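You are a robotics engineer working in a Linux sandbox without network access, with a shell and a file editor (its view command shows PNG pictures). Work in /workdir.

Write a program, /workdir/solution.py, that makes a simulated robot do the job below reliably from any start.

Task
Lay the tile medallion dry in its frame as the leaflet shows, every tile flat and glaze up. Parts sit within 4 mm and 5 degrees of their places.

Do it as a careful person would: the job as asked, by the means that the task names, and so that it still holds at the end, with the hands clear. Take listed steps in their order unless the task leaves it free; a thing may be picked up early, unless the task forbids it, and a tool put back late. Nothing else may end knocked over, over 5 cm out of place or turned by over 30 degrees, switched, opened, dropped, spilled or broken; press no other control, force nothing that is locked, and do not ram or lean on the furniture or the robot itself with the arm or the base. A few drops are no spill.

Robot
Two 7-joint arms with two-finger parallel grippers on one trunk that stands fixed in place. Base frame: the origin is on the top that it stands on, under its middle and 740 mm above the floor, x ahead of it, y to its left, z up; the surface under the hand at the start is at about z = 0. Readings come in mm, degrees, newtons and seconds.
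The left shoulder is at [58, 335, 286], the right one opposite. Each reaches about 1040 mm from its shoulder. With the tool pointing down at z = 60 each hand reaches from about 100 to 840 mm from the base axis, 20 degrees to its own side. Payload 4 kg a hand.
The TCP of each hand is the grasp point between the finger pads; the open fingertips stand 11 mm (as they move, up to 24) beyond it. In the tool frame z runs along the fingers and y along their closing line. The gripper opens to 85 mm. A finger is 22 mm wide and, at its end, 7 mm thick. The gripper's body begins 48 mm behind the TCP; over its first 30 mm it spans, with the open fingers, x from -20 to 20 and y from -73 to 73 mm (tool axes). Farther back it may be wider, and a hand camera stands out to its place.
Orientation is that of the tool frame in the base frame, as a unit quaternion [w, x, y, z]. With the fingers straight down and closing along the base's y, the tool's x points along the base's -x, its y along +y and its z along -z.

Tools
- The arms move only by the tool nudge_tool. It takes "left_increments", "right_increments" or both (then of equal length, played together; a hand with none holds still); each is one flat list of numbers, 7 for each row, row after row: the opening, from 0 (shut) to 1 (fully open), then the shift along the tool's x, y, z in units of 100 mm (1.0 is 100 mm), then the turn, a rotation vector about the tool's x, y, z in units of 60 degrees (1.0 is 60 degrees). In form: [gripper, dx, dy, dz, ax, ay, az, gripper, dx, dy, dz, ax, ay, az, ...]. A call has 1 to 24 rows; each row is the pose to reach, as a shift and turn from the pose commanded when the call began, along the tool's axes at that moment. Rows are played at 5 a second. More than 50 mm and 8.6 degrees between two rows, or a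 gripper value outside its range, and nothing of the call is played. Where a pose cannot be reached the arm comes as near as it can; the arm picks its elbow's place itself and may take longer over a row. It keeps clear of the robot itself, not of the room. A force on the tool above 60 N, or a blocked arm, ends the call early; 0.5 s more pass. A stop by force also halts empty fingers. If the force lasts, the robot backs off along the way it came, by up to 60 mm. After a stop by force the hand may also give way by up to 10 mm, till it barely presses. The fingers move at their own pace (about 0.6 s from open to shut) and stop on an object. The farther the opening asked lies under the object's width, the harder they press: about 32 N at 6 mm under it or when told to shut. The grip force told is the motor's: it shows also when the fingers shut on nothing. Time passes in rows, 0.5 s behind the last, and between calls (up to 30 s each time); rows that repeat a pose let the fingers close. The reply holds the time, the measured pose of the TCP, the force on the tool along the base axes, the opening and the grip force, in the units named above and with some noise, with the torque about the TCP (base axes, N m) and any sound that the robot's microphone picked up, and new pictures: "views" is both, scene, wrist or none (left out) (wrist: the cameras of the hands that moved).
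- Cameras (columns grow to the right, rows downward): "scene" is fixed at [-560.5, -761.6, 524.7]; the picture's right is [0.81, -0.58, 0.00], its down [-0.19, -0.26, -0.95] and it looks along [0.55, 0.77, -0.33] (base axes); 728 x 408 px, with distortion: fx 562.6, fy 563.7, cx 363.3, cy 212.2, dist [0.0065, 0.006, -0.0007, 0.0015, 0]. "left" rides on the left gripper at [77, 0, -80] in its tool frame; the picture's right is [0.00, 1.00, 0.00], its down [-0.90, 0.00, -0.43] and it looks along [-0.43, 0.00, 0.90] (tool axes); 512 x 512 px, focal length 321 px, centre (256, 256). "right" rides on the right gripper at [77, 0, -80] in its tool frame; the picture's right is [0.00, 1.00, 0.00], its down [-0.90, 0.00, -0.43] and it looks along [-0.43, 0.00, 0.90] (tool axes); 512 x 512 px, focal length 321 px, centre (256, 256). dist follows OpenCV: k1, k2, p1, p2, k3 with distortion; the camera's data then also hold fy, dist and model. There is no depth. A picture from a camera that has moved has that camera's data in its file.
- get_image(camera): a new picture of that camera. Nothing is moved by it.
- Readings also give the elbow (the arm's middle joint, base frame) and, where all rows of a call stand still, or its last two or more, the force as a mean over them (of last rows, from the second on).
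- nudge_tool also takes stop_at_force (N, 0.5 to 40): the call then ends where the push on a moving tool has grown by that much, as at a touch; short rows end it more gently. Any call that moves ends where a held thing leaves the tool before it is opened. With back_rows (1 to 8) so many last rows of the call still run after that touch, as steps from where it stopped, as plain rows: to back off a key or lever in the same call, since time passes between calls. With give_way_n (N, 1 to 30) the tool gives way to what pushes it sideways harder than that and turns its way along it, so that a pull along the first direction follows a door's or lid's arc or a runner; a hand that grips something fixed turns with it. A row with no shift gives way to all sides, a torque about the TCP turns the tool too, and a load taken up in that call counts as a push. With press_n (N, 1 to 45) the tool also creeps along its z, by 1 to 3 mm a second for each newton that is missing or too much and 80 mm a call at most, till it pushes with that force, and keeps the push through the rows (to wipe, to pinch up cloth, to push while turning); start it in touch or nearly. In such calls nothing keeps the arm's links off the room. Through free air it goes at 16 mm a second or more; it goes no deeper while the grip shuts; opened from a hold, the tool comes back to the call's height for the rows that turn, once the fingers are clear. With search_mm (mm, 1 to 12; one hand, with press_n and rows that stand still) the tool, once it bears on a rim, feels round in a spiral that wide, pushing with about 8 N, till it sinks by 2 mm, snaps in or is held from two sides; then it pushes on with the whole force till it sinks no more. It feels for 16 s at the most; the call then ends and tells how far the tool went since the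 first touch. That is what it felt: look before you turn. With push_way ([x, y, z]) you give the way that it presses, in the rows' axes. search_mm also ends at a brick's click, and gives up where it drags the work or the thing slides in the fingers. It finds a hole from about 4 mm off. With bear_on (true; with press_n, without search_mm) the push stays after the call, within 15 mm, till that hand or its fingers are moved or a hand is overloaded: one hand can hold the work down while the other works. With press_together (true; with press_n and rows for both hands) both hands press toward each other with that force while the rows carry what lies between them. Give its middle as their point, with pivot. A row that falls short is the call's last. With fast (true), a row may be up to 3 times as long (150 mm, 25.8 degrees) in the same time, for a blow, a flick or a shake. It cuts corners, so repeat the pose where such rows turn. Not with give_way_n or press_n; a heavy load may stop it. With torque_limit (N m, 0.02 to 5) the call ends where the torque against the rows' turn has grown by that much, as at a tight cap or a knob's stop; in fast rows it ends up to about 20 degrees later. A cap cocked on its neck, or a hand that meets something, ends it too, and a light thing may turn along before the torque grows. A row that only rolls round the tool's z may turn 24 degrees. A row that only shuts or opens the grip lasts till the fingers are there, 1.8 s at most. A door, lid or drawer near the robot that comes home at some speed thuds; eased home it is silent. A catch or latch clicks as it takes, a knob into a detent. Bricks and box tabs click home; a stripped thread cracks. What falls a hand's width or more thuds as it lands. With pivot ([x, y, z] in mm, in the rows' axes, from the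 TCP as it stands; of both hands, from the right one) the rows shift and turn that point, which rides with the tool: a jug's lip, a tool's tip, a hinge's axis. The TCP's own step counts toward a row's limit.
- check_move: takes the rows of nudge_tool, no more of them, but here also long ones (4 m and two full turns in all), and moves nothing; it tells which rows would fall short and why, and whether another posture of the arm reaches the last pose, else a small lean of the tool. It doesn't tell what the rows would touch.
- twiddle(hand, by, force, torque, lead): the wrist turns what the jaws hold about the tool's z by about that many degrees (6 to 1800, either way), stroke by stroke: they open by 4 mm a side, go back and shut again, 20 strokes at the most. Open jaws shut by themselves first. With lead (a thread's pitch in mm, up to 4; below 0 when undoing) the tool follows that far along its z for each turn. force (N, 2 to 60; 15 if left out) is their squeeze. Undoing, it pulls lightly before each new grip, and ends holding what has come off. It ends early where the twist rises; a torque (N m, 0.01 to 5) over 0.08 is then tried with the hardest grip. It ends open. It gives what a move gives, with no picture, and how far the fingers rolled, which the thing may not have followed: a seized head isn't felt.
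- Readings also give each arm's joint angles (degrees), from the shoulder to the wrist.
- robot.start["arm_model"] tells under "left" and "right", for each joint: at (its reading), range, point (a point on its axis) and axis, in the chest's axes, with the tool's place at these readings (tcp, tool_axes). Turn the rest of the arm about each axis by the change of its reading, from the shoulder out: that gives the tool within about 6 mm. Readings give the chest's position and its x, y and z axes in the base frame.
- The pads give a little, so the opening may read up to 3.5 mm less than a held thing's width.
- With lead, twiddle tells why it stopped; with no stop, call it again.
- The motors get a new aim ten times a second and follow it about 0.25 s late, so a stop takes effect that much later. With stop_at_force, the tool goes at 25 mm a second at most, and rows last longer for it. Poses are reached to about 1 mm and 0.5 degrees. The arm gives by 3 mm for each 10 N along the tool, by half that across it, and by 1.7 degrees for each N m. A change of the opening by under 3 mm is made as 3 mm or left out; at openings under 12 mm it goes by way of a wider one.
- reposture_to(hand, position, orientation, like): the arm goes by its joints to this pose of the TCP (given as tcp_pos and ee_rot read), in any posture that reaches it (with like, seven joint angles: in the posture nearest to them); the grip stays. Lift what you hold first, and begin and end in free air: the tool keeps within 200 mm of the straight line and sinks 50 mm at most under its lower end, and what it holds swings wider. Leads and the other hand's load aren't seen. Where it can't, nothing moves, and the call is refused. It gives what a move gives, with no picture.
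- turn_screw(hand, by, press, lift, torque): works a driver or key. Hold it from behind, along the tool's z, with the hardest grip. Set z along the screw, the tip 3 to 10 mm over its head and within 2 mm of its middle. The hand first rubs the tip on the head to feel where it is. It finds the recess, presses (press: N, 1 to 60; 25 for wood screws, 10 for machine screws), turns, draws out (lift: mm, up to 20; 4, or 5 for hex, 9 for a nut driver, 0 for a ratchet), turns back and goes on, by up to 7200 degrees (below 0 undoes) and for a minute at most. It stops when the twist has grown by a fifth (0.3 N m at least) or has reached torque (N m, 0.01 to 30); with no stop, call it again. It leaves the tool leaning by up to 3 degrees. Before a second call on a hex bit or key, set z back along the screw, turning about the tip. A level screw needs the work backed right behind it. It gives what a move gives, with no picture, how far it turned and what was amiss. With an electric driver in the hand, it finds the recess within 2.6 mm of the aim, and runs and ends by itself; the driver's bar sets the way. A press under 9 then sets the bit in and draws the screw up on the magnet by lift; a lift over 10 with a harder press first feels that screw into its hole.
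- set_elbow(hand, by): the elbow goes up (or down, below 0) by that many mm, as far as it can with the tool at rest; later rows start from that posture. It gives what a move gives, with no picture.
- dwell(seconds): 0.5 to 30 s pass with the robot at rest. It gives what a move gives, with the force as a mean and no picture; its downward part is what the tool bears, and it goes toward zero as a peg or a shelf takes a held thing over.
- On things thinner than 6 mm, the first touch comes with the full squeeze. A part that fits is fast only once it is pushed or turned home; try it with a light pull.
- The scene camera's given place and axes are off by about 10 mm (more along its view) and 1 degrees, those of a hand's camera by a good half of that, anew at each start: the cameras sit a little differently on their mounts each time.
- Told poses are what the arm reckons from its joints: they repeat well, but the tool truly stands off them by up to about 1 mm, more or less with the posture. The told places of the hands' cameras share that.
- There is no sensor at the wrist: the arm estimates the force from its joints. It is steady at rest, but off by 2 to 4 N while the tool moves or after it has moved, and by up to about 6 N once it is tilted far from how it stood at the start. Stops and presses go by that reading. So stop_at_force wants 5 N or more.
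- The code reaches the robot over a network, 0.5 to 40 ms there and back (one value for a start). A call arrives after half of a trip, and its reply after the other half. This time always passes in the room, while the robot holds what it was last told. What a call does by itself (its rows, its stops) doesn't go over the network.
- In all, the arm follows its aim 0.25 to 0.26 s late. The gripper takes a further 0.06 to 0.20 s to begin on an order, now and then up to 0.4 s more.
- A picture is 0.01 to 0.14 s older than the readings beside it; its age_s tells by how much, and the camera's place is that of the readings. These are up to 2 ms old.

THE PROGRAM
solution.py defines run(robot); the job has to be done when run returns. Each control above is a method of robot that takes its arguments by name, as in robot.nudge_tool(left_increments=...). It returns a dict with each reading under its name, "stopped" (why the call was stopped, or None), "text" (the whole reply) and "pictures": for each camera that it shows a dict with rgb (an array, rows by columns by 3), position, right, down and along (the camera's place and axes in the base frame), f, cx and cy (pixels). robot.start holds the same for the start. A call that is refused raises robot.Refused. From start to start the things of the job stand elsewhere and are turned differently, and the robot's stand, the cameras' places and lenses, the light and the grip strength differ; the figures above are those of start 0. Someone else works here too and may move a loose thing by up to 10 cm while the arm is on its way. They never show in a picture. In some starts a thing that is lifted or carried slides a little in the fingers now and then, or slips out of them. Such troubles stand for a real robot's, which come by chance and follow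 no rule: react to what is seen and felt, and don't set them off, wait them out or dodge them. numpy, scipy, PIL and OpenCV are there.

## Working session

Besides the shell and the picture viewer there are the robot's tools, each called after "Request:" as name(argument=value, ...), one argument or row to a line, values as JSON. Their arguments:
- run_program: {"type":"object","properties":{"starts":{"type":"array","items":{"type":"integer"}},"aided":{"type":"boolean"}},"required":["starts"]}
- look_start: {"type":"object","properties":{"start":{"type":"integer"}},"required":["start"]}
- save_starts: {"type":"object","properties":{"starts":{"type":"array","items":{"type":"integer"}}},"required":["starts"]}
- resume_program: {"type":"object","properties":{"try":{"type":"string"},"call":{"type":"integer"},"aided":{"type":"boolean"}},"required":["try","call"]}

Start 0 reads:
clock: 0.0
left_tcp_pos: [418.2, 584.8, 295.3]
left_ee_rot: [-0.001, 0.0, 1.0, 0.0]
left_force: [0.0, 0.0, 0.0]
left_moment: [0.0, 0.0, 0.0]
left_opening: 85.1
left_grasp_force: 0.0
left_joint angles: [-19.7, 19.2, 22.3, 86.4, -7.3, 76.0, -137.3]
left_elbow: [191.1, 383.0, 681.9]
right_tcp_pos: [375.9, 15.9, 245.4]
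right_ee_rot: [0.0, 0.0, 1.0, 0.0]
right_force: [0.0, 0.0, 0.0]
right_moment: [0.0, 0.0, 0.0]
right_opening: 85.1
right_grasp_force: 0.1
right_joint angles: [45.7, 24.7, -2.6, 86.5, 1.2, 68.9, 131.5]
right_elbow: [185.9, -208.0, 668.0]
chest position: [0.0, -0.1, 285.8]
chest axes: [[1.0, -0.0002, 0.0], [0.0002, 1.0, 0.0], [0.0, 0.0, 1.0]]
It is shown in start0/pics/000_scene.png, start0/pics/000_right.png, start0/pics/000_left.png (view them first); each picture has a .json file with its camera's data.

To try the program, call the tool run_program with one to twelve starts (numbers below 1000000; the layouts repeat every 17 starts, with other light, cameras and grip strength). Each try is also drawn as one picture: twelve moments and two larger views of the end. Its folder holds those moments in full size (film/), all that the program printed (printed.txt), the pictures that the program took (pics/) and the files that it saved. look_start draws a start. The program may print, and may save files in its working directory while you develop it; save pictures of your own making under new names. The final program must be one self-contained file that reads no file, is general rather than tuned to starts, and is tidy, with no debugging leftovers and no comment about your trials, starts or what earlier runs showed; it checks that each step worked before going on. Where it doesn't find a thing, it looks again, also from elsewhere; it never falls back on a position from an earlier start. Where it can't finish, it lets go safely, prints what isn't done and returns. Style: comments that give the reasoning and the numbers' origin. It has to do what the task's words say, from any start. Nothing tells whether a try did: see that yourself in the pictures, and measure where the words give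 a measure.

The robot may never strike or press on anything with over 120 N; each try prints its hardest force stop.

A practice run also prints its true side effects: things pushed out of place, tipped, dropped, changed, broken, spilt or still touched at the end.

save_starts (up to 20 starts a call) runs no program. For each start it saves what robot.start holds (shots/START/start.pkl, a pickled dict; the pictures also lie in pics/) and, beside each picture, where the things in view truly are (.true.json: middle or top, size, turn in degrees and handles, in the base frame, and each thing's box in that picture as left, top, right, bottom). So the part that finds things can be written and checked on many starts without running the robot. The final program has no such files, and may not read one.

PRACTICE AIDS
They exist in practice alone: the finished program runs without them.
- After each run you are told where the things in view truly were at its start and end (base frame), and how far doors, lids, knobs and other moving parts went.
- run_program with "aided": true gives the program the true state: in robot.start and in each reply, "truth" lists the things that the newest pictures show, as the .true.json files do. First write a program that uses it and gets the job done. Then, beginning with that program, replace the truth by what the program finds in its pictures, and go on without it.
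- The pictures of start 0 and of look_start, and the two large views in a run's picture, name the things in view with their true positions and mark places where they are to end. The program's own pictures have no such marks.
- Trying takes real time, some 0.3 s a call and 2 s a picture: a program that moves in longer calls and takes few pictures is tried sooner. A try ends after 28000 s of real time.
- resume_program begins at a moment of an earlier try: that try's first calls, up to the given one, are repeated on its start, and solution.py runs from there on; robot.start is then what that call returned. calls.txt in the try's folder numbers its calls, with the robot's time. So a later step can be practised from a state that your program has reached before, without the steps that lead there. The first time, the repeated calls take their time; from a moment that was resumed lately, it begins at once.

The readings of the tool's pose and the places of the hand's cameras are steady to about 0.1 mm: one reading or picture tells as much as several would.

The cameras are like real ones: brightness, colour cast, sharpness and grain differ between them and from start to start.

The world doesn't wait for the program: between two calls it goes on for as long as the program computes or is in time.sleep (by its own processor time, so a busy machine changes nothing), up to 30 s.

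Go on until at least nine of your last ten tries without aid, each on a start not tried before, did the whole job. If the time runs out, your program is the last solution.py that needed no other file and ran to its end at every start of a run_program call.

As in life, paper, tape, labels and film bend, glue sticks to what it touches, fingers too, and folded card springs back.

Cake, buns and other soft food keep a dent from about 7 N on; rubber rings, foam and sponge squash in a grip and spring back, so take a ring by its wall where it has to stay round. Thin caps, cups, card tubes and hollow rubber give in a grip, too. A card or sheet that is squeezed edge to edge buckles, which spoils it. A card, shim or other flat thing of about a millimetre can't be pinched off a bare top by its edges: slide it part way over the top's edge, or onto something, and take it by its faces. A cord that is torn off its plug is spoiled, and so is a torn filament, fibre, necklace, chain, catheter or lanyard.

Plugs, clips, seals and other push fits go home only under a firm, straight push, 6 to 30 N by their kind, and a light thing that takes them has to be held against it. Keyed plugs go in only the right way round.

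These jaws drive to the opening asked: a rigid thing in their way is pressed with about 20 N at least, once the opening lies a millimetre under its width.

```bash
cd /workdir; ls -laR . | head -50; cat start0/pics/*.json; nproc; free -g; python3 -c "import cv2, scipy, numpy; print(cv2.__version__, scipy.__version__, numpy.__version__)"
```

```text
.:
total 16
drwxr-xr-x  4 agent agent 4096 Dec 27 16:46 .
drwxr-xr-x 22 root  root  4096 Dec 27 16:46 ..
drwxr-xr-x  2 agent agent 4096 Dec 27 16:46 pics
drwxr-xr-x  3 agent agent 4096 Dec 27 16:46 start0

./pics:
total 8
drwxr-xr-x 2 agent agent 4096 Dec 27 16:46 .
drwxr-xr-x 4 agent agent 4096 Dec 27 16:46 ..

./start0:
total 12
drwxr-xr-x 3 agent agent 4096 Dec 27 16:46 .
drwxr-xr-x 4 agent agent 4096 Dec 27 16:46 ..
drwxr-xr-x 2 agent agent 4096 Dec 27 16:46 pics

./start0/pics:
total 1144
drwxr-xr-x 2 agent agent   4096 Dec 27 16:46 .
drwxr-xr-x 3 agent agent   4096 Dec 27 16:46 ..
-rw-r--r-- 1 agent agent    194 Jan  1  1970 000_left.json
-rw-r--r-- 1 agent agent 317468 Jan  1  1970 000_left.png
-rw-r--r-- 1 agent agent    191 Jan  1  1970 000_right.json
-rw-r--r-- 1 agent agent 398477 Jan  1  1970 000_right.png
-rw-r--r-- 1 agent agent    271 Jan  1  1970 000_scene.json
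-rw-r--r-- 1 agent agent 429531 Jan  1  1970 000_scene.png
{"position": [341.0, 585.0, 375.4], "right": [-0.0005, 1.0, -0.0011], "down": [0.9042, 0.0008, 0.4272], "along": [0.4272, -0.0007, -0.9042], "f": 321.0, "cx": 256.0, "cy": 256.0, "age_s": 0.046}{"position": [299.3, 15.5, 325.9], "right": [-0.0007, 1.0, -0.0017], "down": [0.903, 0.0014, 0.4295], "along": [0.4295, -0.0012, -0.903], "f": 321.0, "cx": 256.0, "cy": 256.0, "age_s": 0.021}{"position": [-560.5, -761.6, 524.7], "right": [0.8112, -0.5848, 0.0], "down": [-0.1904, -0.2641, -0.9455], "along": [0.553, 0.767, -0.3256], "f": 562.6, "cx": 363.3, "cy": 212.2, "fy": 563.7, "dist": [0.0065, 0.006, -0.0007, 0.0015, 0], "model": "radial", "age_s": 0.05}2
               total        used        free      shared  buff/cache   available
Mem:               3           0           3           0           0           3
Swap:              0           0           0
4.12.0 1.16.1 2.3.5
```

View /workdir/start0/pics/000_scene.png

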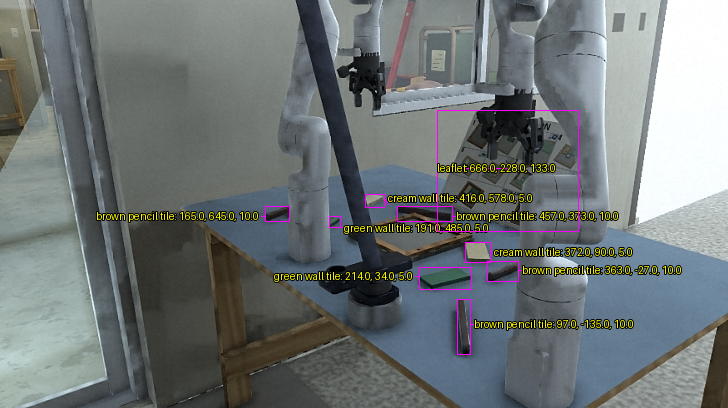

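View /workdir/start0/pics/000_right.png

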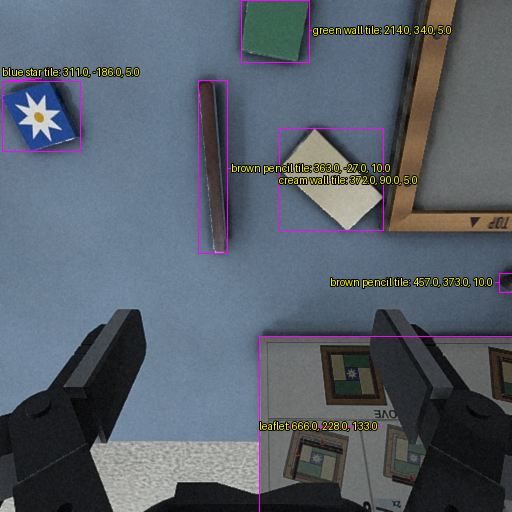

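View /workdir/start0/pics/000_left.png

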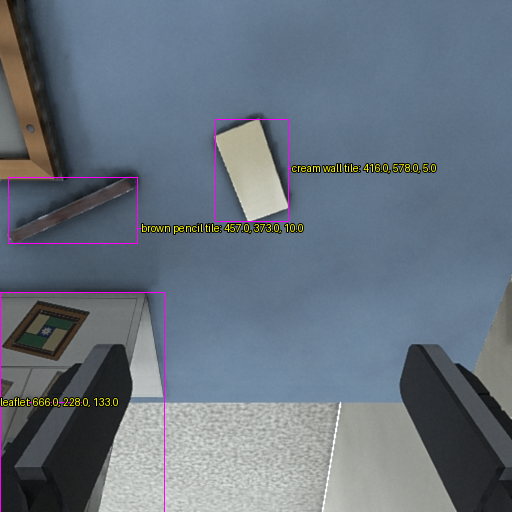

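Request:
save_starts(
  starts=[0,1,2,3,4,5,6,7,8,9,10,11,12,13,14,15,16],
)

```text
shots/0: start.pkl, pics/000_scene.true.json, pics/000_right.true.json, pics/000_left.true.json
shots/1: start.pkl, pics/000_scene.true.json, pics/000_right.true.json, pics/000_left.true.json
shots/2: start.pkl, pics/000_scene.true.json, pics/000_right.true.json, pics/000_left.true.json
shots/3: start.pkl, pics/000_scene.true.json, pics/000_right.true.json, pics/000_left.true.json
shots/4: start.pkl, pics/000_scene.true.json, pics/000_right.true.json, pics/000_left.true.json
shots/5: start.pkl, pics/000_scene.true.json, pics/000_right.true.json, pics/000_left.true.json
shots/6: start.pkl, pics/000_scene.true.json, pics/000_right.true.json, pics/000_left.true.json
shots/7: start.pkl, pics/000_scene.true.json, pics/000_right.true.json, pics/000_left.true.json
shots/8: start.pkl, pics/000_scene.true.json, pics/000_right.true.json, pics/000_left.true.json
shots/9: start.pkl, pics/000_scene.true.json, pics/000_right.true.json, pics/000_left.true.json
shots/10: start.pkl, pics/000_scene.true.json, pics/000_right.true.json, pics/000_left.true.json
shots/11: start.pkl, pics/000_scene.true.json, pics/000_right.true.json, pics/000_left.true.json
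shots/12: start.pkl, pics/000_scene.true.json, pics/000_right.true.json, pics/000_left.true.json
shots/13: start.pkl, pics/000_scene.true.json, pics/000_right.true.json, pics/000_left.true.json
shots/14: start.pkl, pics/000_scene.true.json, pics/000_right.true.json, pics/000_left.true.json
shots/15: start.pkl, pics/000_scene.true.json, pics/000_right.true.json, pics/000_left.true.json
shots/16: start.pkl, pics/000_scene.true.json, pics/000_right.true.json, pics/000_left.true.json
```

```bash
cd /workdir; ls -R shots/0; cat shots/0/pics/*.true.json; python3 -c "
import pickle
d=pickle.load(open('shots/0/start.pkl','rb'))
for k,v in d.items():
    if k=='pictures':
        for c,p in v.items(): print(c,{a:(b if a!='rgb' else b.shape) for a,b in p.items()})
    else: print(k,v)
"
```

```text
shots/0:
pics
start.pkl

shots/0/pics:
000_left.json
000_left.png
000_left.true.json
000_right.json
000_right.png
000_right.true.json
000_scene.json
000_scene.png
000_scene.true.json
{"time_s": 0.0, "things": [{"name": "blue star tile", "centre": [311.0, -186.0, 5.0], "size": [49.0, 49.0, 10.0], "yaw": 105.0, "tilt": 0, "foot_top_z": [0.0, 10.0]}, {"name": "green wall tile", "centre": [191.0, 485.0, 5.0], "size": [99.0, 49.0, 10.0], "yaw": 28.0, "tilt": 0, "foot_top_z": [0.0, 10.0]}, {"name": "brown pencil tile", "centre": [457.0, 373.0, 10.0], "size": [163.0, 13.0, 20.0], "yaw": -67.0, "tilt": 0, "foot_top_z": [0.0, 20.0], "box": [8, 177, 137, 243]}, {"name": "cream wall tile", "centre": [372.0, 90.0, 5.0], "size": [99.0, 49.0, 10.0], "yaw": -131.0, "tilt": 0, "foot_top_z": [0.0, 10.0]}, {"name": "brown pencil tile", "centre": [165.0, 645.0, 10.0], "size": [163.0, 13.0, 20.0], "yaw": -162.0, "tilt": 0, "foot_top_z": [0.0, 20.0]}, {"name": "green wall tile", "centre": [214.0, 34.0, 5.0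], "size": [99.0, 49.0, 10.0], "yaw": -10.0, "tilt": 0, "foot_top_z": [0.0, 10.0]}, {"name": "brown pencil tile", "centre": [363.0, -27.0, 10.0], "size": [163.0, 13.0, 20.0], "yaw": -178.0, "tilt": 0, "foot_top_z": [0.0, 20.0]}, {"name": "cream wall tile", "centre": [416.0, 578.0, 5.0], "size": [99.0, 49.0, 10.0], "yaw": 20.0, "tilt": 0, "foot_top_z": [0.0, 10.0], "box": [215, 119, 288, 221]}, {"name": "brown pencil tile", "centre": [97.0, -135.0, 10.0], "size": [163.0, 13.0, 20.0], "yaw": -132.0, "tilt": 0, "foot_top_z": [0.0, 20.0]}, {"name": "leaflet", "centre": [666.0, 228.0, 133.0], "size": [420.0, 193.0, 265.0], "yaw": -90.0, "tilt": 0, "foot_top_z": [0.0, 265.0], "box": [0, 292, 164, 512]}]}{"time_s": 0.0, "things": [{"name": "blue star tile", "centre": [311.0, -186.0, 5.0], "size": [49.0, 49.0, 10.0], "yaw": 105.0, "tilt": 0, "foot_top_z": [0.0, 10.0], "box": [2, 81, 80, 151]}, {"name": "green wall tile", "centre": [191.0, 485.0, 5.0], "size": [99.0, 49.0, 10.0], "yaw": 28.0, "tilt": 0, "foot_top_z": [0.0, 10.0]}, {"name": "brown pencil tile", "centre": [457.0, 373.0, 10.0], "size": [163.0, 13.0, 20.0], "yaw": -67.0, "tilt": 0, "foot_top_z": [0.0, 20.0], "box": [499, 273, 512, 292]}, {"name": "cream wall tile", "centre": [372.0, 90.0, 5.0], "size": [99.0, 49.0, 10.0], "yaw": -131.0, "tilt": 0, "foot_top_z": [0.0, 10.0], "box": [279, 128, 383, 230]}, {"name": "brown pencil tile", "centre": [165.0, 645.0, 10.0], "size": [163.0, 13.0, 20.0], "yaw": -162.0, "tilt": 0, "foot_top_z": [0.0, 20.0]}, {"name": "green wall tile", "centre": [214.0, 34.0, 5.0], "size": [99.0, 49.0, 10.0], "yaw": -10.0, "tilt": 0, "foot_top_z": [0.0, 10.0], "box": [241, 0, 309, 62]}, {"name": "brown pencil tile", "centre": [363.0, -27.0, 10.0], "size": [163.0, 13.0, 20.0], "yaw": -178.0, "tilt":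 0, "foot_top_z": [0.0, 20.0], "box": [198, 80, 227, 253]}, {"name": "cream wall tile", "centre": [416.0, 578.0, 5.0], "size": [99.0, 49.0, 10.0], "yaw": 20.0, "tilt": 0, "foot_top_z": [0.0, 10.0]}, {"name": "brown pencil tile", "centre": [97.0, -135.0, 10.0], "size": [163.0, 13.0, 20.0], "yaw": -132.0, "tilt": 0, "foot_top_z": [0.0, 20.0]}, {"name": "leaflet", "centre": [666.0, 228.0, 133.0], "size": [420.0, 193.0, 265.0], "yaw": -90.0, "tilt": 0, "foot_top_z": [0.0, 265.0], "box": [259, 336, 512, 512]}]}{"time_s": 0.0, "things": [{"name": "blue star tile", "centre": [311.0, -186.0, 5.0], "size": [49.0, 49.0, 10.0], "yaw": 105.0, "tilt": 0, "foot_top_z": [0.0, 10.0]}, {"name": "green wall tile", "centre": [191.0, 485.0, 5.0], "size": [99.0, 49.0, 10.0], "yaw": 28.0, "tilt": 0, "foot_top_z": [0.0, 10.0], "box": [329, 216, 340, 227]}, {"name": "brown pencil tile", "centre": [457.0, 373.0, 10.0], "size": [163.0, 13.0, 20.0], "yaw": -67.0, "tilt": 0, "foot_top_z": [0.0, 20.0], "box": [397, 206, 452, 221]}, {"name": "cream wall tile", "centre": [372.0, 90.0, 5.0], "size": [99.0, 49.0, 10.0], "yaw": -131.0, "tilt": 0, "foot_top_z": [0.0, 10.0], "box": [465, 242, 490, 262]}, {"name": "brown pencil tile", "centre": [165.0, 645.0, 10.0], "size": [163.0, 13.0, 20.0], "yaw": -162.0, "tilt": 0, "foot_top_z": [0.0, 20.0], "box": [265, 206, 289, 221]}, {"name": "green wall tile", "centre": [214.0, 34.0, 5.0], "size": [99.0, 49.0, 10.0], "yaw": -10.0, "tilt": 0, "foot_top_z": [0.0, 10.0], "box": [419, 267, 471, 289]}, {"name": "brown pencil tile", "centre": [363.0, -27.0, 10.0], "size": [163.0, 13.0, 20.0], "yaw": -178.0, "tilt": 0, "foot_top_z": [0.0, 20.0], "box": [487, 261, 518, 281]}, {"name": "cream wall tile", "centre": [416.0, 578.0, 5.0], "size": [99.0, 49.0, 10.0], "yaw": 20.0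, "tilt": 0, "foot_top_z": [0.0, 10.0], "box": [365, 194, 384, 207]}, {"name": "brown pencil tile", "centre": [97.0, -135.0, 10.0], "size": [163.0, 13.0, 20.0], "yaw": -132.0, "tilt": 0, "foot_top_z": [0.0, 20.0], "box": [457, 299, 470, 354]}, {"name": "leaflet", "centre": [666.0, 228.0, 133.0], "size": [420.0, 193.0, 265.0], "yaw": -90.0, "tilt": 0, "foot_top_z": [0.0, 265.0], "box": [437, 110, 578, 231]}]}stopped None
text clock: 0.0
left_tcp_pos: [418.2, 584.8, 295.3]
left_ee_rot: [-0.001, 0.0, 1.0, 0.0]
left_force: [0.0, 0.0, 0.0]
left_moment: [0.0, 0.0, 0.0]
left_opening: 85.1
left_grasp_force: 0.0
left_joint angles: [-19.7, 19.2, 22.3, 86.4, -7.3, 76.0, -137.3]
left_elbow: [191.1, 383.0, 681.9]
right_tcp_pos: [375.9, 15.9, 245.4]
right_ee_rot: [0.0, 0.0, 1.0, 0.0]
right_force: [0.0, 0.0, 0.0]
right_moment: [0.0, 0.0, 0.0]
right_opening: 85.1
right_grasp_force: 0.1
right_joint angles: [45.7, 24.7, -2.6, 86.5, 1.2, 68.9, 131.5]
right_elbow: [185.9, -208.0, 668.0]
chest position: [0.0, -0.1, 285.8]
chest axes: [[1.0, -0.0002, 0.0], [0.0002, 1.0, 0.0], [0.0, 0.0, 1.0]]
clock 0.0
left_tcp_pos [418.2, 584.8, 295.3]
left_ee_rot [-0.001, 0.0, 1.0, 0.0]
left_force [0.0, 0.0, 0.0]
left_moment [0.0, 0.0, 0.0]
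left_opening 85.1
left_grasp_force 0.0
left_joint angles [-19.7, 19.2, 22.3, 86.4, -7.3, 76.0, -137.3]
left_elbow [191.1, 383.0, 681.9]
right_tcp_pos [375.9, 15.9, 245.4]
right_ee_rot [0.0, 0.0, 1.0, 0.0]
right_force [0.0, 0.0, 0.0]
right_moment [0.0, 0.0, 0.0]
right_opening 85.1
right_grasp_force 0.1
right_joint angles [45.7, 24.7, -2.6, 86.5, 1.2, 68.9, 131.5]
right_elbow [185.9, -208.0, 668.0]
chest position [0.0, -0.1, 285.8]
chest axes [[1.0, -0.0002, 0.0], [0.0002, 1.0, 0.0], [0.0, 0.0, 1.0]]
scene {'position': array([-560.5, -761.6,  524.7]), 'right': array([ 0.8112, -0.5848,  0.    ]), 'down': array([-0.1904, -0.2641, -0.9455]), 'along': array([ 0.553 ,  0.767 , -0.3256]), 'f': 562.6, 'cx': 363.3, 'cy': 212.2, 'fy': 563.7, 'dist': array([ 0.0065,  0.006 , -0.0007,  0.0015,  0.    ]), 'model': 'radial', 'age_s': 0.05, 'rgb': (408, 728, 3)}
right {'position': array([299.3,  15.5, 325.9]), 'right': array([-7.0e-04,  1.0e+00, -1.7e-03]), 'down': array([0.903 , 0.0014, 0.4295]), 'along': array([ 0.4295, -0.0012, -0.903 ]), 'f': 321.0, 'cx': 256.0, 'cy': 256.0, 'age_s': 0.021, 'rgb': (512, 512, 3)}
left {'position': array([341. , 585. , 375.4]), 'right': array([-5.0e-04,  1.0e+00, -1.1e-03]), 'down': array([9.042e-01, 8.000e-04, 4.272e-01]), 'along': array([ 4.272e-01, -7.000e-04, -9.042e-01]), 'f': 321.0, 'cx': 256.0, 'cy': 256.0, 'age_s': 0.046, 'rgb': (512, 512, 3)}
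arm_model {'left': {'at': [-19.73, 19.21, 22.33, 86.35, -7.32, 75.97, -137.28], 'range': [[-175.0, 175.0], [-126.0, 126.0], [-175.0, 175.0], [2.0, 145.0], [-175.0, 175.0], [-117.0, 117.0], [-175.0, 175.0]], 'point': [[60.0, 330.0, -128.3], [58.2, 335.1, 0.0], [121.2, 364.4, 198.7], [190.5, 383.0, 396.6], [343.1, 515.5, 345.0], [418.6, 585.1, 319.2], [418.4, 585.0, 151.7]], 'axis': [[0.0, 0.0, -1.0], [-0.3376, 0.9413, 0.0], [0.3097, 0.1111, 0.9443], [-0.65, 0.7496, 0.125], [0.7122, 0.6583, -0.2437], [-0.6785, 0.7346, 0.0014], [-0.0019, 0.0001, -1.0]], 'slides': [False, False, False, False, False, False, False], 'tcp': [418.2, 585.0, 9.7], 'tool_axes': [[-1.0, -0.0001, 0.0019], [-0.0001, 1.0, 0.0001], [-0.0019, 0.0001, -1.0]]}, 'right': {'at': [45.68, 24.7, -2.62, 86.45, 1.21, 68.86, 131.51], 'range': [[-175.0, 175.0], [-126.0, 126.0], [-175.0, 175.0], [2.0, 145.0], [-175.0, 175.0], [-117.0, 117.0], [-175.0, 175.0]], 'point': [[60.0, -330.0, -128.3], [63.8, -333.8, 0.0], [129.8, -275.3, 191.2], [186.5, -208.1, 382.4], [310.6, -58.3, 307.4], [376.0, 15.8, 269.2], [375.9, 15.9, 101.8]], 'axis': [[0.0, 0.0, 1.0], [-0.7155, 0.6986, 0.0], [-0.2919, -0.299, -0.9085], [-0.7438, 0.6681, 0.0191], [-0.6182, -0.6985, 0.3604], [-0.749, 0.6625, -0.0006], [-0.0006, 0.0003, 1.0]], 'slides': [False, False, False, False, False, False, False], 'tcp': [376.0, 15.9, -40.3], 'tool_axes': [[-1.0, -0.0003, -0.0006], [-0.0003, 1.0, -0.0003], [0.0006, -0.0003, -1.0]]}}
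```

```bash
cd /workdir; mkdir -p v; cat > mont.py <<'E'
import pickle, numpy as np, cv2, json
for g in range(0,17,4):
    rows=[]
    for s in range(g,min(g+4,17)):
        d=pickle.load(open(f'shots/{s}/start.pkl','rb'))
        P=d['pictures']
        sc=np.zeros((512,728,3),np.uint8); a=P['scene']['rgb']; a=cv2.resize(a,(728,int(a.shape[0]*728/a.shape[1])))[:512]; sc[:a.shape[0]]=a
        r=np.hstack([sc,P['right']['rgb'],P['left']['rgb']]).copy()
        cv2.putText(r,str(s),(10,490),0,1.5,(255,255,0),2)
        rows.append(r)
    cv2.imwrite(f'v/m{g}.png',np.vstack(rows)[...,::-1])
for s in range(17):
    d=pickle.load(open(f'shots/{s}/start.pkl','rb'))
    print(s,d['left_tcp_pos'],d['right_tcp_pos'],d['chest position'],d['pictures']['left']['f'],d['pictures']['right']['f'],d['pictures']['left']['rgb'].shape, d['pictures']['left'].keys())
    T=json.load(open(f'shots/{s}/pics/000_scene.true.json'))['things']
    for t in sorted(T,key=lambda t:t['name']): print('   ',t['name'],t['centre'],t['size'],t['yaw'],t['tilt'])
E
python3 mont.py
```

```text
0 [418.2, 584.8, 295.3] [375.9, 15.9, 245.4] [0.0, -0.1, 285.8] 321.0 321.0 (512, 512, 3) dict_keys(['position', 'right', 'down', 'along', 'f', 'cx', 'cy', 'age_s', 'rgb'])
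    blue star tile [311.0, -186.0, 5.0] [49.0, 49.0, 10.0] 105.0 0
    brown pencil tile [457.0, 373.0, 10.0] [163.0, 13.0, 20.0] -67.0 0
    brown pencil tile [165.0, 645.0, 10.0] [163.0, 13.0, 20.0] -162.0 0
    brown pencil tile [363.0, -27.0, 10.0] [163.0, 13.0, 20.0] -178.0 0
    brown pencil tile [97.0, -135.0, 10.0] [163.0, 13.0, 20.0] -132.0 0
    cream wall tile [372.0, 90.0, 5.0] [99.0, 49.0, 10.0] -131.0 0
    cream wall tile [416.0, 578.0, 5.0] [99.0, 49.0, 10.0] 20.0 0
    green wall tile [191.0, 485.0, 5.0] [99.0, 49.0, 10.0] 28.0 0
    green wall tile [214.0, 34.0, 5.0] [99.0, 49.0, 10.0] -10.0 0
    leaflet [666.0, 228.0, 133.0] [420.0, 193.0, 265.0] -90.0 0
1 [536.9, 86.9, 266.2] [473.5, -266.9, 323.6] [-0.0, 0.1, 285.8] 321.0 321.0 (512, 512, 3) dict_keys(['position', 'right', 'down', 'along', 'f', 'cx', 'cy', 'age_s', 'rgb'])
    blue star tile [434.0, -145.0, 5.0] [49.0, 49.0, 10.0] 39.0 0
    brown pencil tile [191.0, 480.0, 10.0] [163.0, 13.0, 20.0] -175.0 0
    brown pencil tile [90.0, 159.0, 10.0] [163.0, 13.0, 20.0] 100.0 0
    brown pencil tile [264.0, -341.0, 10.0] [163.0, 13.0, 20.0] 9.0 0
    brown pencil tile [397.0, -464.0, 10.0] [163.0, 13.0, 20.0] 48.0 0
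    cream wall tile [178.0, -178.0, 5.0] [99.0, 49.0, 10.0] 162.0 0
    cream wall tile [444.0, 333.0, 5.0] [99.0, 49.0, 10.0] 38.0 0
    green wall tile [289.0, 232.0, 5.0] [99.0, 49.0, 10.0] 103.0 0
    green wall tile [246.0, -277.0, 5.0] [99.0, 49.0, 10.0] -4.0 0
    leaflet [612.0, 18.0, 133.0] [420.0, 193.0, 265.0] -85.0 0
2 [479.4, 455.5, 299.1] [376.2, -8.2, 263.2] [0.0, 0.0, 285.9] 321.0 321.0 (512, 512, 3) dict_keys(['position', 'right', 'down', 'along', 'f', 'cx', 'cy', 'age_s', 'rgb'])
    blue star tile [306.0, -1.0, 5.0] [49.0, 49.0, 10.0] 78.0 0
    brown pencil tile [449.0, 457.0, 10.0] [163.0, 13.0, 20.0] -172.0 0
    brown pencil tile [197.0, 587.0, 10.0] [163.0, 13.0, 20.0] -109.0 0
    brown pencil tile [451.0, -184.0, 10.0] [163.0, 13.0, 20.0] 2.0 0
    brown pencil tile [350.0, -274.0, 10.0] [163.0, 13.0, 20.0] 135.0 0
    cream wall tile [474.0, 123.0, 5.0] [99.0, 49.0, 10.0] 107.0 0
    cream wall tile [455.0, 356.0, 5.0] [99.0, 49.0, 10.0] 44.0 0
    green wall tile [206.0, 387.0, 5.0] [99.0, 49.0, 10.0] 135.0 0
    green wall tile [114.0, -104.0, 5.0] [99.0, 49.0, 10.0] -148.0 0
    leaflet [629.0, 210.0, 133.0] [420.0, 193.0, 265.0] -91.0 0
3 [296.2, 743.2, 295.3] [376.1, -13.0, 323.9] [-0.1, -0.1, 285.7] 321.0 321.0 (512, 512, 3) dict_keys(['position', 'right', 'down', 'along', 'f', 'cx', 'cy', 'age_s', 'rgb'])
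    blue star tile [499.0, -84.0, 5.0] [49.0, 49.0, 10.0] -6.0 0
    brown pencil tile [249.0, 412.0, 10.0] [163.0, 13.0, 20.0] 93.0 0
    brown pencil tile [381.0, 519.0, 10.0] [163.0, 13.0, 20.0] 76.0 0
    brown pencil tile [152.0, -125.0, 10.0] [163.0, 13.0, 20.0] -164.0 0
    brown pencil tile [315.0, -286.0, 10.0] [163.0, 13.0, 20.0] 14.0 0
    cream wall tile [152.0, -19.0, 5.0] [99.0, 49.0, 10.0] 179.0 0
    cream wall tile [154.0, 406.0, 5.0] [99.0, 49.0, 10.0] 10.0 0
    green wall tile [229.0, 606.0, 5.0] [99.0, 49.0, 10.0] 120.0 0
    green wall tile [340.0, -121.0, 5.0] [99.0, 49.0, 10.0] -33.0 0
    leaflet [596.0, 258.0, 133.0] [420.0, 193.0, 265.0] -95.0 0
4 [455.7, 60.8, 243.5] [408.2, -440.4, 348.4] [0.2, 0.1, 285.6] 321.0 321.0 (512, 512, 3) dict_keys(['position', 'right', 'down', 'along', 'f', 'cx', 'cy', 'age_s', 'rgb'])
    blue star tile [335.0, -302.0, 5.0] [49.0, 49.0, 10.0] 166.0 0
    brown pencil tile [42.0, 214.0, 10.0] [163.0, 13.0, 20.0] -37.0 0
    brown pencil tile [297.0, 346.0, 10.0] [163.0, 13.0, 20.0] 174.0 0
    brown pencil tile [333.0, -445.0, 10.0] [163.0, 13.0, 20.0] 153.0 0
    brown pencil tile [268.0, -302.0, 10.0] [163.0, 13.0, 20.0] 90.0 0
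    cream wall tile [157.0, -307.0, 5.0] [99.0, 49.0, 10.0] -88.0 0
    cream wall tile [394.0, 133.0, 5.0] [99.0, 49.0, 10.0] 8.0 0
    green wall tile [248.0, 134.0, 5.0] [99.0, 49.0, 10.0] -84.0 0
    green wall tile [429.0, -307.0, 5.0] [99.0, 49.0, 10.0] 107.0 0
    leaflet [567.0, -7.0, 133.0] [420.0, 193.0, 265.0] -91.0 0
5 [453.5, 299.3, 251.8] [450.5, -90.7, 259.9] [0.1, -0.1, 285.8] 321.0 321.0 (512, 512, 3) dict_keys(['position', 'right', 'down', 'along', 'f', 'cx', 'cy', 'age_s', 'rgb'])
    blue star tile [61.0, 77.0, 5.0] [49.0, 49.0, 10.0] -173.0 0
    brown pencil tile [712.0, 1.0, 10.0] [163.0, 13.0, 20.0] -13.0 0
    brown pencil tile [751.0, 125.0, 10.0] [163.0, 13.0, 20.0] 119.0 0
    brown pencil tile [152.0, 229.0, 10.0] [163.0, 13.0, 20.0] 108.0 0
    brown pencil tile [300.0, -7.0, 10.0] [163.0, 13.0, 20.0] 177.0 0
    cream wall tile [279.0, 76.0, 5.0] [99.0, 49.0, 10.0] -142.0 0
    cream wall tile [728.0, 306.0, 5.0] [99.0, 49.0, 10.0] 85.0 0
    green wall tile [566.0, 253.0, 5.0] [99.0, 49.0, 10.0] -15.0 0
    green wall tile [318.0, -103.0, 5.0] [99.0, 49.0, 10.0] -68.0 0
    leaflet [515.0, -291.0, 133.0] [420.0, 193.0, 265.0] -178.0 0
6 [367.5, 80.8, 325.0] [470.7, -271.3, 318.0] [-0.0, 0.0, 285.6] 321.0 321.0 (512, 512, 3) dict_keys(['position', 'right', 'down', 'along', 'f', 'cx', 'cy', 'age_s', 'rgb'])
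    blue star tile [492.0, -77.0, 5.0] [49.0, 49.0, 10.0] 31.0 0
    brown pencil tile [323.0, 408.0, 10.0] [163.0, 13.0, 20.0] 176.0 0
    brown pencil tile [438.0, 136.0, 10.0] [163.0, 13.0, 20.0] -12.0 0
    brown pencil tile [230.0, -376.0, 10.0] [163.0, 13.0, 20.0] 2.0 0
    brown pencil tile [222.0, -439.0, 10.0] [163.0, 13.0, 20.0] 179.0 0
    cream wall tile [227.0, -263.0, 5.0] [99.0, 49.0, 10.0] -152.0 0
    cream wall tile [532.0, 269.0, 5.0] [99.0, 49.0, 10.0] -128.0 0
    green wall tile [256.0, 157.0, 5.0] [99.0, 49.0, 10.0] -46.0 0
    green wall tile [402.0, -385.0, 5.0] [99.0, 49.0, 10.0] -82.0 0
    leaflet [653.0, -79.0, 133.0] [420.0, 193.0, 265.0] -93.0 0
7 [482.9, 249.5, 310.3] [430.3, -162.1, 262.5] [0.1, 0.1, 285.8] 321.0 321.0 (512, 512, 3) dict_keys(['position', 'right', 'down', 'along', 'f', 'cx', 'cy', 'age_s', 'rgb'])
    blue star tile [521.0, -128.0, 5.0] [49.0, 49.0, 10.0] 161.0 0
    brown pencil tile [675.0, 97.0, 10.0] [163.0, 13.0, 20.0] 104.0 0
    brown pencil tile [931.0, 159.0, 10.0] [163.0, 13.0, 20.0] -75.0 0
    brown pencil tile [197.0, -41.0, 10.0] [163.0, 13.0, 20.0] -94.0 0
    brown pencil tile [63.0, 150.0, 10.0] [163.0, 13.0, 20.0] 0.0 0
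    cream wall tile [327.0, 101.0, 5.0] [99.0, 49.0, 10.0] -146.0 0
    cream wall tile [752.0, 157.0, 5.0] [99.0, 49.0, 10.0] -97.0 0
    green wall tile [789.0, -29.0, 5.0] [99.0, 49.0, 10.0] 24.0 0
    green wall tile [342.0, -35.0, 5.0] [99.0, 49.0, 10.0] -102.0 0
    leaflet [452.0, -299.0, 133.0] [420.0, 193.0, 265.0] 177.0 0
8 [507.1, 196.2, 253.1] [457.3, -293.5, 265.1] [0.0, -0.0, 285.9] 321.0 321.0 (512, 512, 3) dict_keys(['position', 'right', 'down', 'along', 'f', 'cx', 'cy', 'age_s', 'rgb'])
    blue star tile [206.0, -198.0, 5.0] [49.0, 49.0, 10.0] -137.0 0
    brown pencil tile [268.0, 267.0, 10.0] [163.0, 13.0, 20.0] 137.0 0
    brown pencil tile [293.0, 366.0, 10.0] [163.0, 13.0, 20.0] -12.0 0
    brown pencil tile [335.0, -377.0, 10.0] [163.0, 13.0, 20.0] -178.0 0
    brown pencil tile [426.0, -256.0, 10.0] [163.0, 13.0, 20.0] 4.0 0
    cream wall tile [72.0, -141.0, 5.0] [99.0, 49.0, 10.0] -94.0 0
    cream wall tile [68.0, 117.0, 5.0] [99.0, 49.0, 10.0] -146.0 0
    green wall tile [291.0, 469.0, 5.0] [99.0, 49.0, 10.0] -136.0 0
    green wall tile [437.0, -51.0, 5.0] [99.0, 49.0, 10.0] -102.0 0
    leaflet [612.0, 75.0, 133.0] [420.0, 193.0, 265.0] -89.0 0
9 [505.6, 545.2, 253.5] [372.7, 51.0, 312.0] [0.0, -0.1, 285.8] 321.0 321.0 (512, 512, 3) dict_keys(['position', 'right', 'down', 'along', 'f', 'cx', 'cy', 'age_s', 'rgb'])
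    blue star tile [306.0, 62.0, 5.0] [49.0, 49.0, 10.0] 97.0 0
    brown pencil tile [427.0, 510.0, 10.0] [163.0, 13.0, 20.0] 65.0 0
    brown pencil tile [152.0, 544.0, 10.0] [163.0, 13.0, 20.0] -9.0 0
    brown pencil tile [313.0, -181.0, 10.0] [163.0, 13.0, 20.0] -25.0 0
    brown pencil tile [153.0, 53.0, 10.0] [163.0, 13.0, 20.0] 99.0 0
    cream wall tile [490.0, 259.0, 5.0] [99.0, 49.0, 10.0] 91.0 0
    cream wall tile [235.0, 710.0, 5.0] [99.0, 49.0, 10.0] 14.0 0
    green wall tile [214.0, 432.0, 5.0] [99.0, 49.0, 10.0] -111.0 0
    green wall tile [341.0, -69.0, 5.0] [99.0, 49.0, 10.0] 91.0 0
    leaflet [647.0, 251.0, 133.0] [420.0, 193.0, 265.0] -89.0 0
10 [461.1, 441.4, 240.3] [459.3, -26.8, 250.5] [0.2, -0.1, 286.0] 321.0 321.0 (512, 512, 3) dict_keys(['position', 'right', 'down', 'along', 'f', 'cx', 'cy', 'age_s', 'rgb'])
    blue star tile [419.0, 108.0, 5.0] [49.0, 49.0, 10.0] 100.0 0
    brown pencil tile [381.0, 401.0, 10.0] [163.0, 13.0, 20.0] -135.0 0
    brown pencil tile [276.0, 529.0, 10.0] [163.0, 13.0, 20.0] 5.0 0
    brown pencil tile [375.0, -396.0, 10.0] [163.0, 13.0, 20.0] -24.0 0
    brown pencil tile [-4.0, -200.0, 10.0] [163.0, 13.0, 20.0] 81.0 0
    cream wall tile [361.0, -82.0, 5.0] [99.0, 49.0, 10.0] -88.0 0
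    cream wall tile [199.0, 426.0, 5.0] [99.0, 49.0, 10.0] -2.0 0
    green wall tile [201.0, 307.0, 5.0] [99.0, 49.0, 10.0] -5.0 0
    green wall tile [275.0, -163.0, 5.0] [99.0, 49.0, 10.0] 108.0 0
    leaflet [578.0, 115.0, 133.0] [420.0, 193.0, 265.0] -94.0 0
11 [435.4, 571.9, 342.1] [374.8, 35.0, 293.9] [-0.2, 0.0, 285.7] 321.0 321.0 (512, 512, 3) dict_keys(['position', 'right', 'down', 'along', 'f', 'cx', 'cy', 'age_s', 'rgb'])
    blue star tile [135.0, 92.0, 5.0] [49.0, 49.0, 10.0] 66.0 0
    brown pencil tile [283.0, 423.0, 10.0] [163.0, 13.0, 20.0] 87.0 0
    brown pencil tile [225.0, 606.0, 10.0] [163.0, 13.0, 20.0] -1.0 0
    brown pencil tile [115.0, -126.0, 10.0] [163.0, 13.0, 20.0] -42.0 0
    brown pencil tile [371.0, -164.0, 10.0] [163.0, 13.0, 20.0] 4.0 0
    cream wall tile [331.0, -329.0, 5.0] [99.0, 49.0, 10.0] 32.0 0
    cream wall tile [199.0, 358.0, 5.0] [99.0, 49.0, 10.0] -20.0 0
    green wall tile [475.0, 370.0, 5.0] [99.0, 49.0, 10.0] -151.0 0
    green wall tile [342.0, -58.0, 5.0] [99.0, 49.0, 10.0] -136.0 0
    leaflet [613.0, 72.0, 133.0] [420.0, 193.0, 265.0] -89.0 0
12 [484.1, 247.9, 303.1] [443.3, -119.7, 335.6] [0.1, -0.1, 285.7] 321.0 321.0 (512, 512, 3) dict_keys(['position', 'right', 'down', 'along', 'f', 'cx', 'cy', 'age_s', 'rgb'])
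    blue star tile [399.0, -14.0, 5.0] [49.0, 49.0, 10.0] -96.0 0
    brown pencil tile [533.0, -80.0, 10.0] [163.0, 13.0, 20.0] -33.0 0
    brown pencil tile [779.0, 34.0, 10.0] [163.0, 13.0, 20.0] 35.0 0
    brown pencil tile [293.0, 50.0, 10.0] [163.0, 13.0, 20.0] -48.0 0
    brown pencil tile [164.0, 52.0, 10.0] [163.0, 13.0, 20.0] -67.0 0
    cream wall tile [366.0, 210.0, 5.0] [99.0, 49.0, 10.0] 134.0 0
    cream wall tile [942.0, 188.0, 5.0] [99.0, 49.0, 10.0] -141.0 0
    green wall tile [790.0, 258.0, 5.0] [99.0, 49.0, 10.0] 95.0 0
    green wall tile [173.0, 286.0, 5.0] [99.0, 49.0, 10.0] 60.0 0
    leaflet [594.0, -250.0, 133.0] [420.0, 193.0, 265.0] -178.0 0
13 [450.3, 93.5, 258.1] [374.0, -267.5, 331.4] [-0.1, 0.0, 285.7] 321.0 321.0 (512, 512, 3) dict_keys(['position', 'right', 'down', 'along', 'f', 'cx', 'cy', 'age_s', 'rgb'])
    blue star tile [393.0, -209.0, 5.0] [49.0, 49.0, 10.0] -59.0 0
    brown pencil tile [311.0, 429.0, 10.0] [163.0, 13.0, 20.0] 51.0 0
    brown pencil tile [460.0, 90.0, 10.0] [163.0, 13.0, 20.0] -87.0 0
    brown pencil tile [188.0, -255.0, 10.0] [163.0, 13.0, 20.0] -87.0 0
    brown pencil tile [348.0, -489.0, 10.0] [163.0, 13.0, 20.0] 141.0 0
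    cream wall tile [266.0, 268.0, 5.0] [99.0, 49.0, 10.0] -38.0 0
    green wall tile [257.0, 144.0, 5.0] [99.0, 49.0, 10.0] -43.0 0
    green wall tile [308.0, -323.0, 5.0] [99.0, 49.0, 10.0] -15.0 0
    leaflet [629.0, -94.0, 133.0] [420.0, 193.0, 265.0] -92.0 0
14 [405.4, 473.4, 304.9] [371.3, 61.3, 280.8] [-0.0, 0.2, 285.9] 321.0 321.0 (512, 512, 3) dict_keys(['position', 'right', 'down', 'along', 'f', 'cx', 'cy', 'age_s', 'rgb'])
    blue star tile [369.0, -26.0, 5.0] [49.0, 49.0, 10.0] -176.0 0
    brown pencil tile [309.0, 488.0, 10.0] [163.0, 13.0, 20.0] 155.0 0
    brown pencil tile [470.0, 585.0, 10.0] [163.0, 13.0, 20.0] 6.0 0
    brown pencil tile [207.0, -260.0, 10.0] [163.0, 13.0, 20.0] 154.0 0
    brown pencil tile [175.0, -70.0, 10.0] [163.0, 13.0, 20.0] -135.0 0
    cream wall tile [99.0, 168.0, 5.0] [99.0, 49.0, 10.0] 40.0 0
    cream wall tile [190.0, 590.0, 5.0] [99.0, 49.0, 10.0] 11.0 0
    green wall tile [145.0, 418.0, 5.0] [99.0, 49.0, 10.0] -2.0 0
    green wall tile [301.0, 61.0, 5.0] [99.0, 49.0, 10.0] -165.0 0
    leaflet [603.0, 294.0, 133.0] [420.0, 193.0, 265.0] -83.0 0
15 [485.4, 243.6, 298.2] [451.2, -90.2, 287.8] [-0.1, 0.0, 285.7] 321.0 321.0 (512, 512, 3) dict_keys(['position', 'right', 'down', 'along', 'f', 'cx', 'cy', 'age_s', 'rgb'])
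    blue star tile [271.0, -324.0, 5.0] [49.0, 49.0, 10.0] 123.0 0
    brown pencil tile [335.0, 350.0, 10.0] [163.0, 13.0, 20.0] 155.0 0
    brown pencil tile [167.0, 535.0, 10.0] [163.0, 13.0, 20.0] 90.0 0
    brown pencil tile [411.0, -173.0, 10.0] [163.0, 13.0, 20.0] 8.0 0
    brown pencil tile [200.0, -235.0, 10.0] [163.0, 13.0, 20.0] 16.0 0
    cream wall tile [156.0, -31.0, 5.0] [99.0, 49.0, 10.0] 176.0 0
    cream wall tile [394.0, 496.0, 5.0] [99.0, 49.0, 10.0] 100.0 0
    green wall tile [83.0, 150.0, 5.0] [99.0, 49.0, 10.0] -151.0 0
    green wall tile [268.0, -124.0, 5.0] [99.0, 49.0, 10.0] -95.0 0
    leaflet [660.0, 96.0, 133.0] [420.0, 193.0, 265.0] -91.0 0
16 [440.9, 131.3, 315.1] [458.6, -292.4, 318.0] [-0.0, -0.0, 285.9] 321.0 321.0 (512, 512, 3) dict_keys(['position', 'right', 'down', 'along', 'f', 'cx', 'cy', 'age_s', 'rgb'])
    blue star tile [370.0, -231.0, 5.0] [49.0, 49.0, 10.0] 73.0 0
    brown pencil tile [314.0, 310.0, 10.0] [163.0, 13.0, 20.0] -143.0 0
    brown pencil tile [247.0, 450.0, 10.0] [163.0, 13.0, 20.0] 173.0 0
    brown pencil tile [242.0, -363.0, 10.0] [163.0, 13.0, 20.0] -41.0 0
    brown pencil tile [239.0, -492.0, 10.0] [163.0, 13.0, 20.0] 27.0 0
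    cream wall tile [112.0, -138.0, 5.0] [99.0, 49.0, 10.0] 54.0 0
    cream wall tile [113.0, 157.0, 5.0] [99.0, 49.0, 10.0] -102.0 0
    green wall tile [294.0, 172.0, 5.0] [99.0, 49.0, 10.0] 140.0 0
    green wall tile [510.0, -297.0, 5.0] [99.0, 49.0, 10.0] -88.0 0
    leaflet [602.0, 17.0, 133.0] [420.0, 193.0, 265.0] -83.0 0
```

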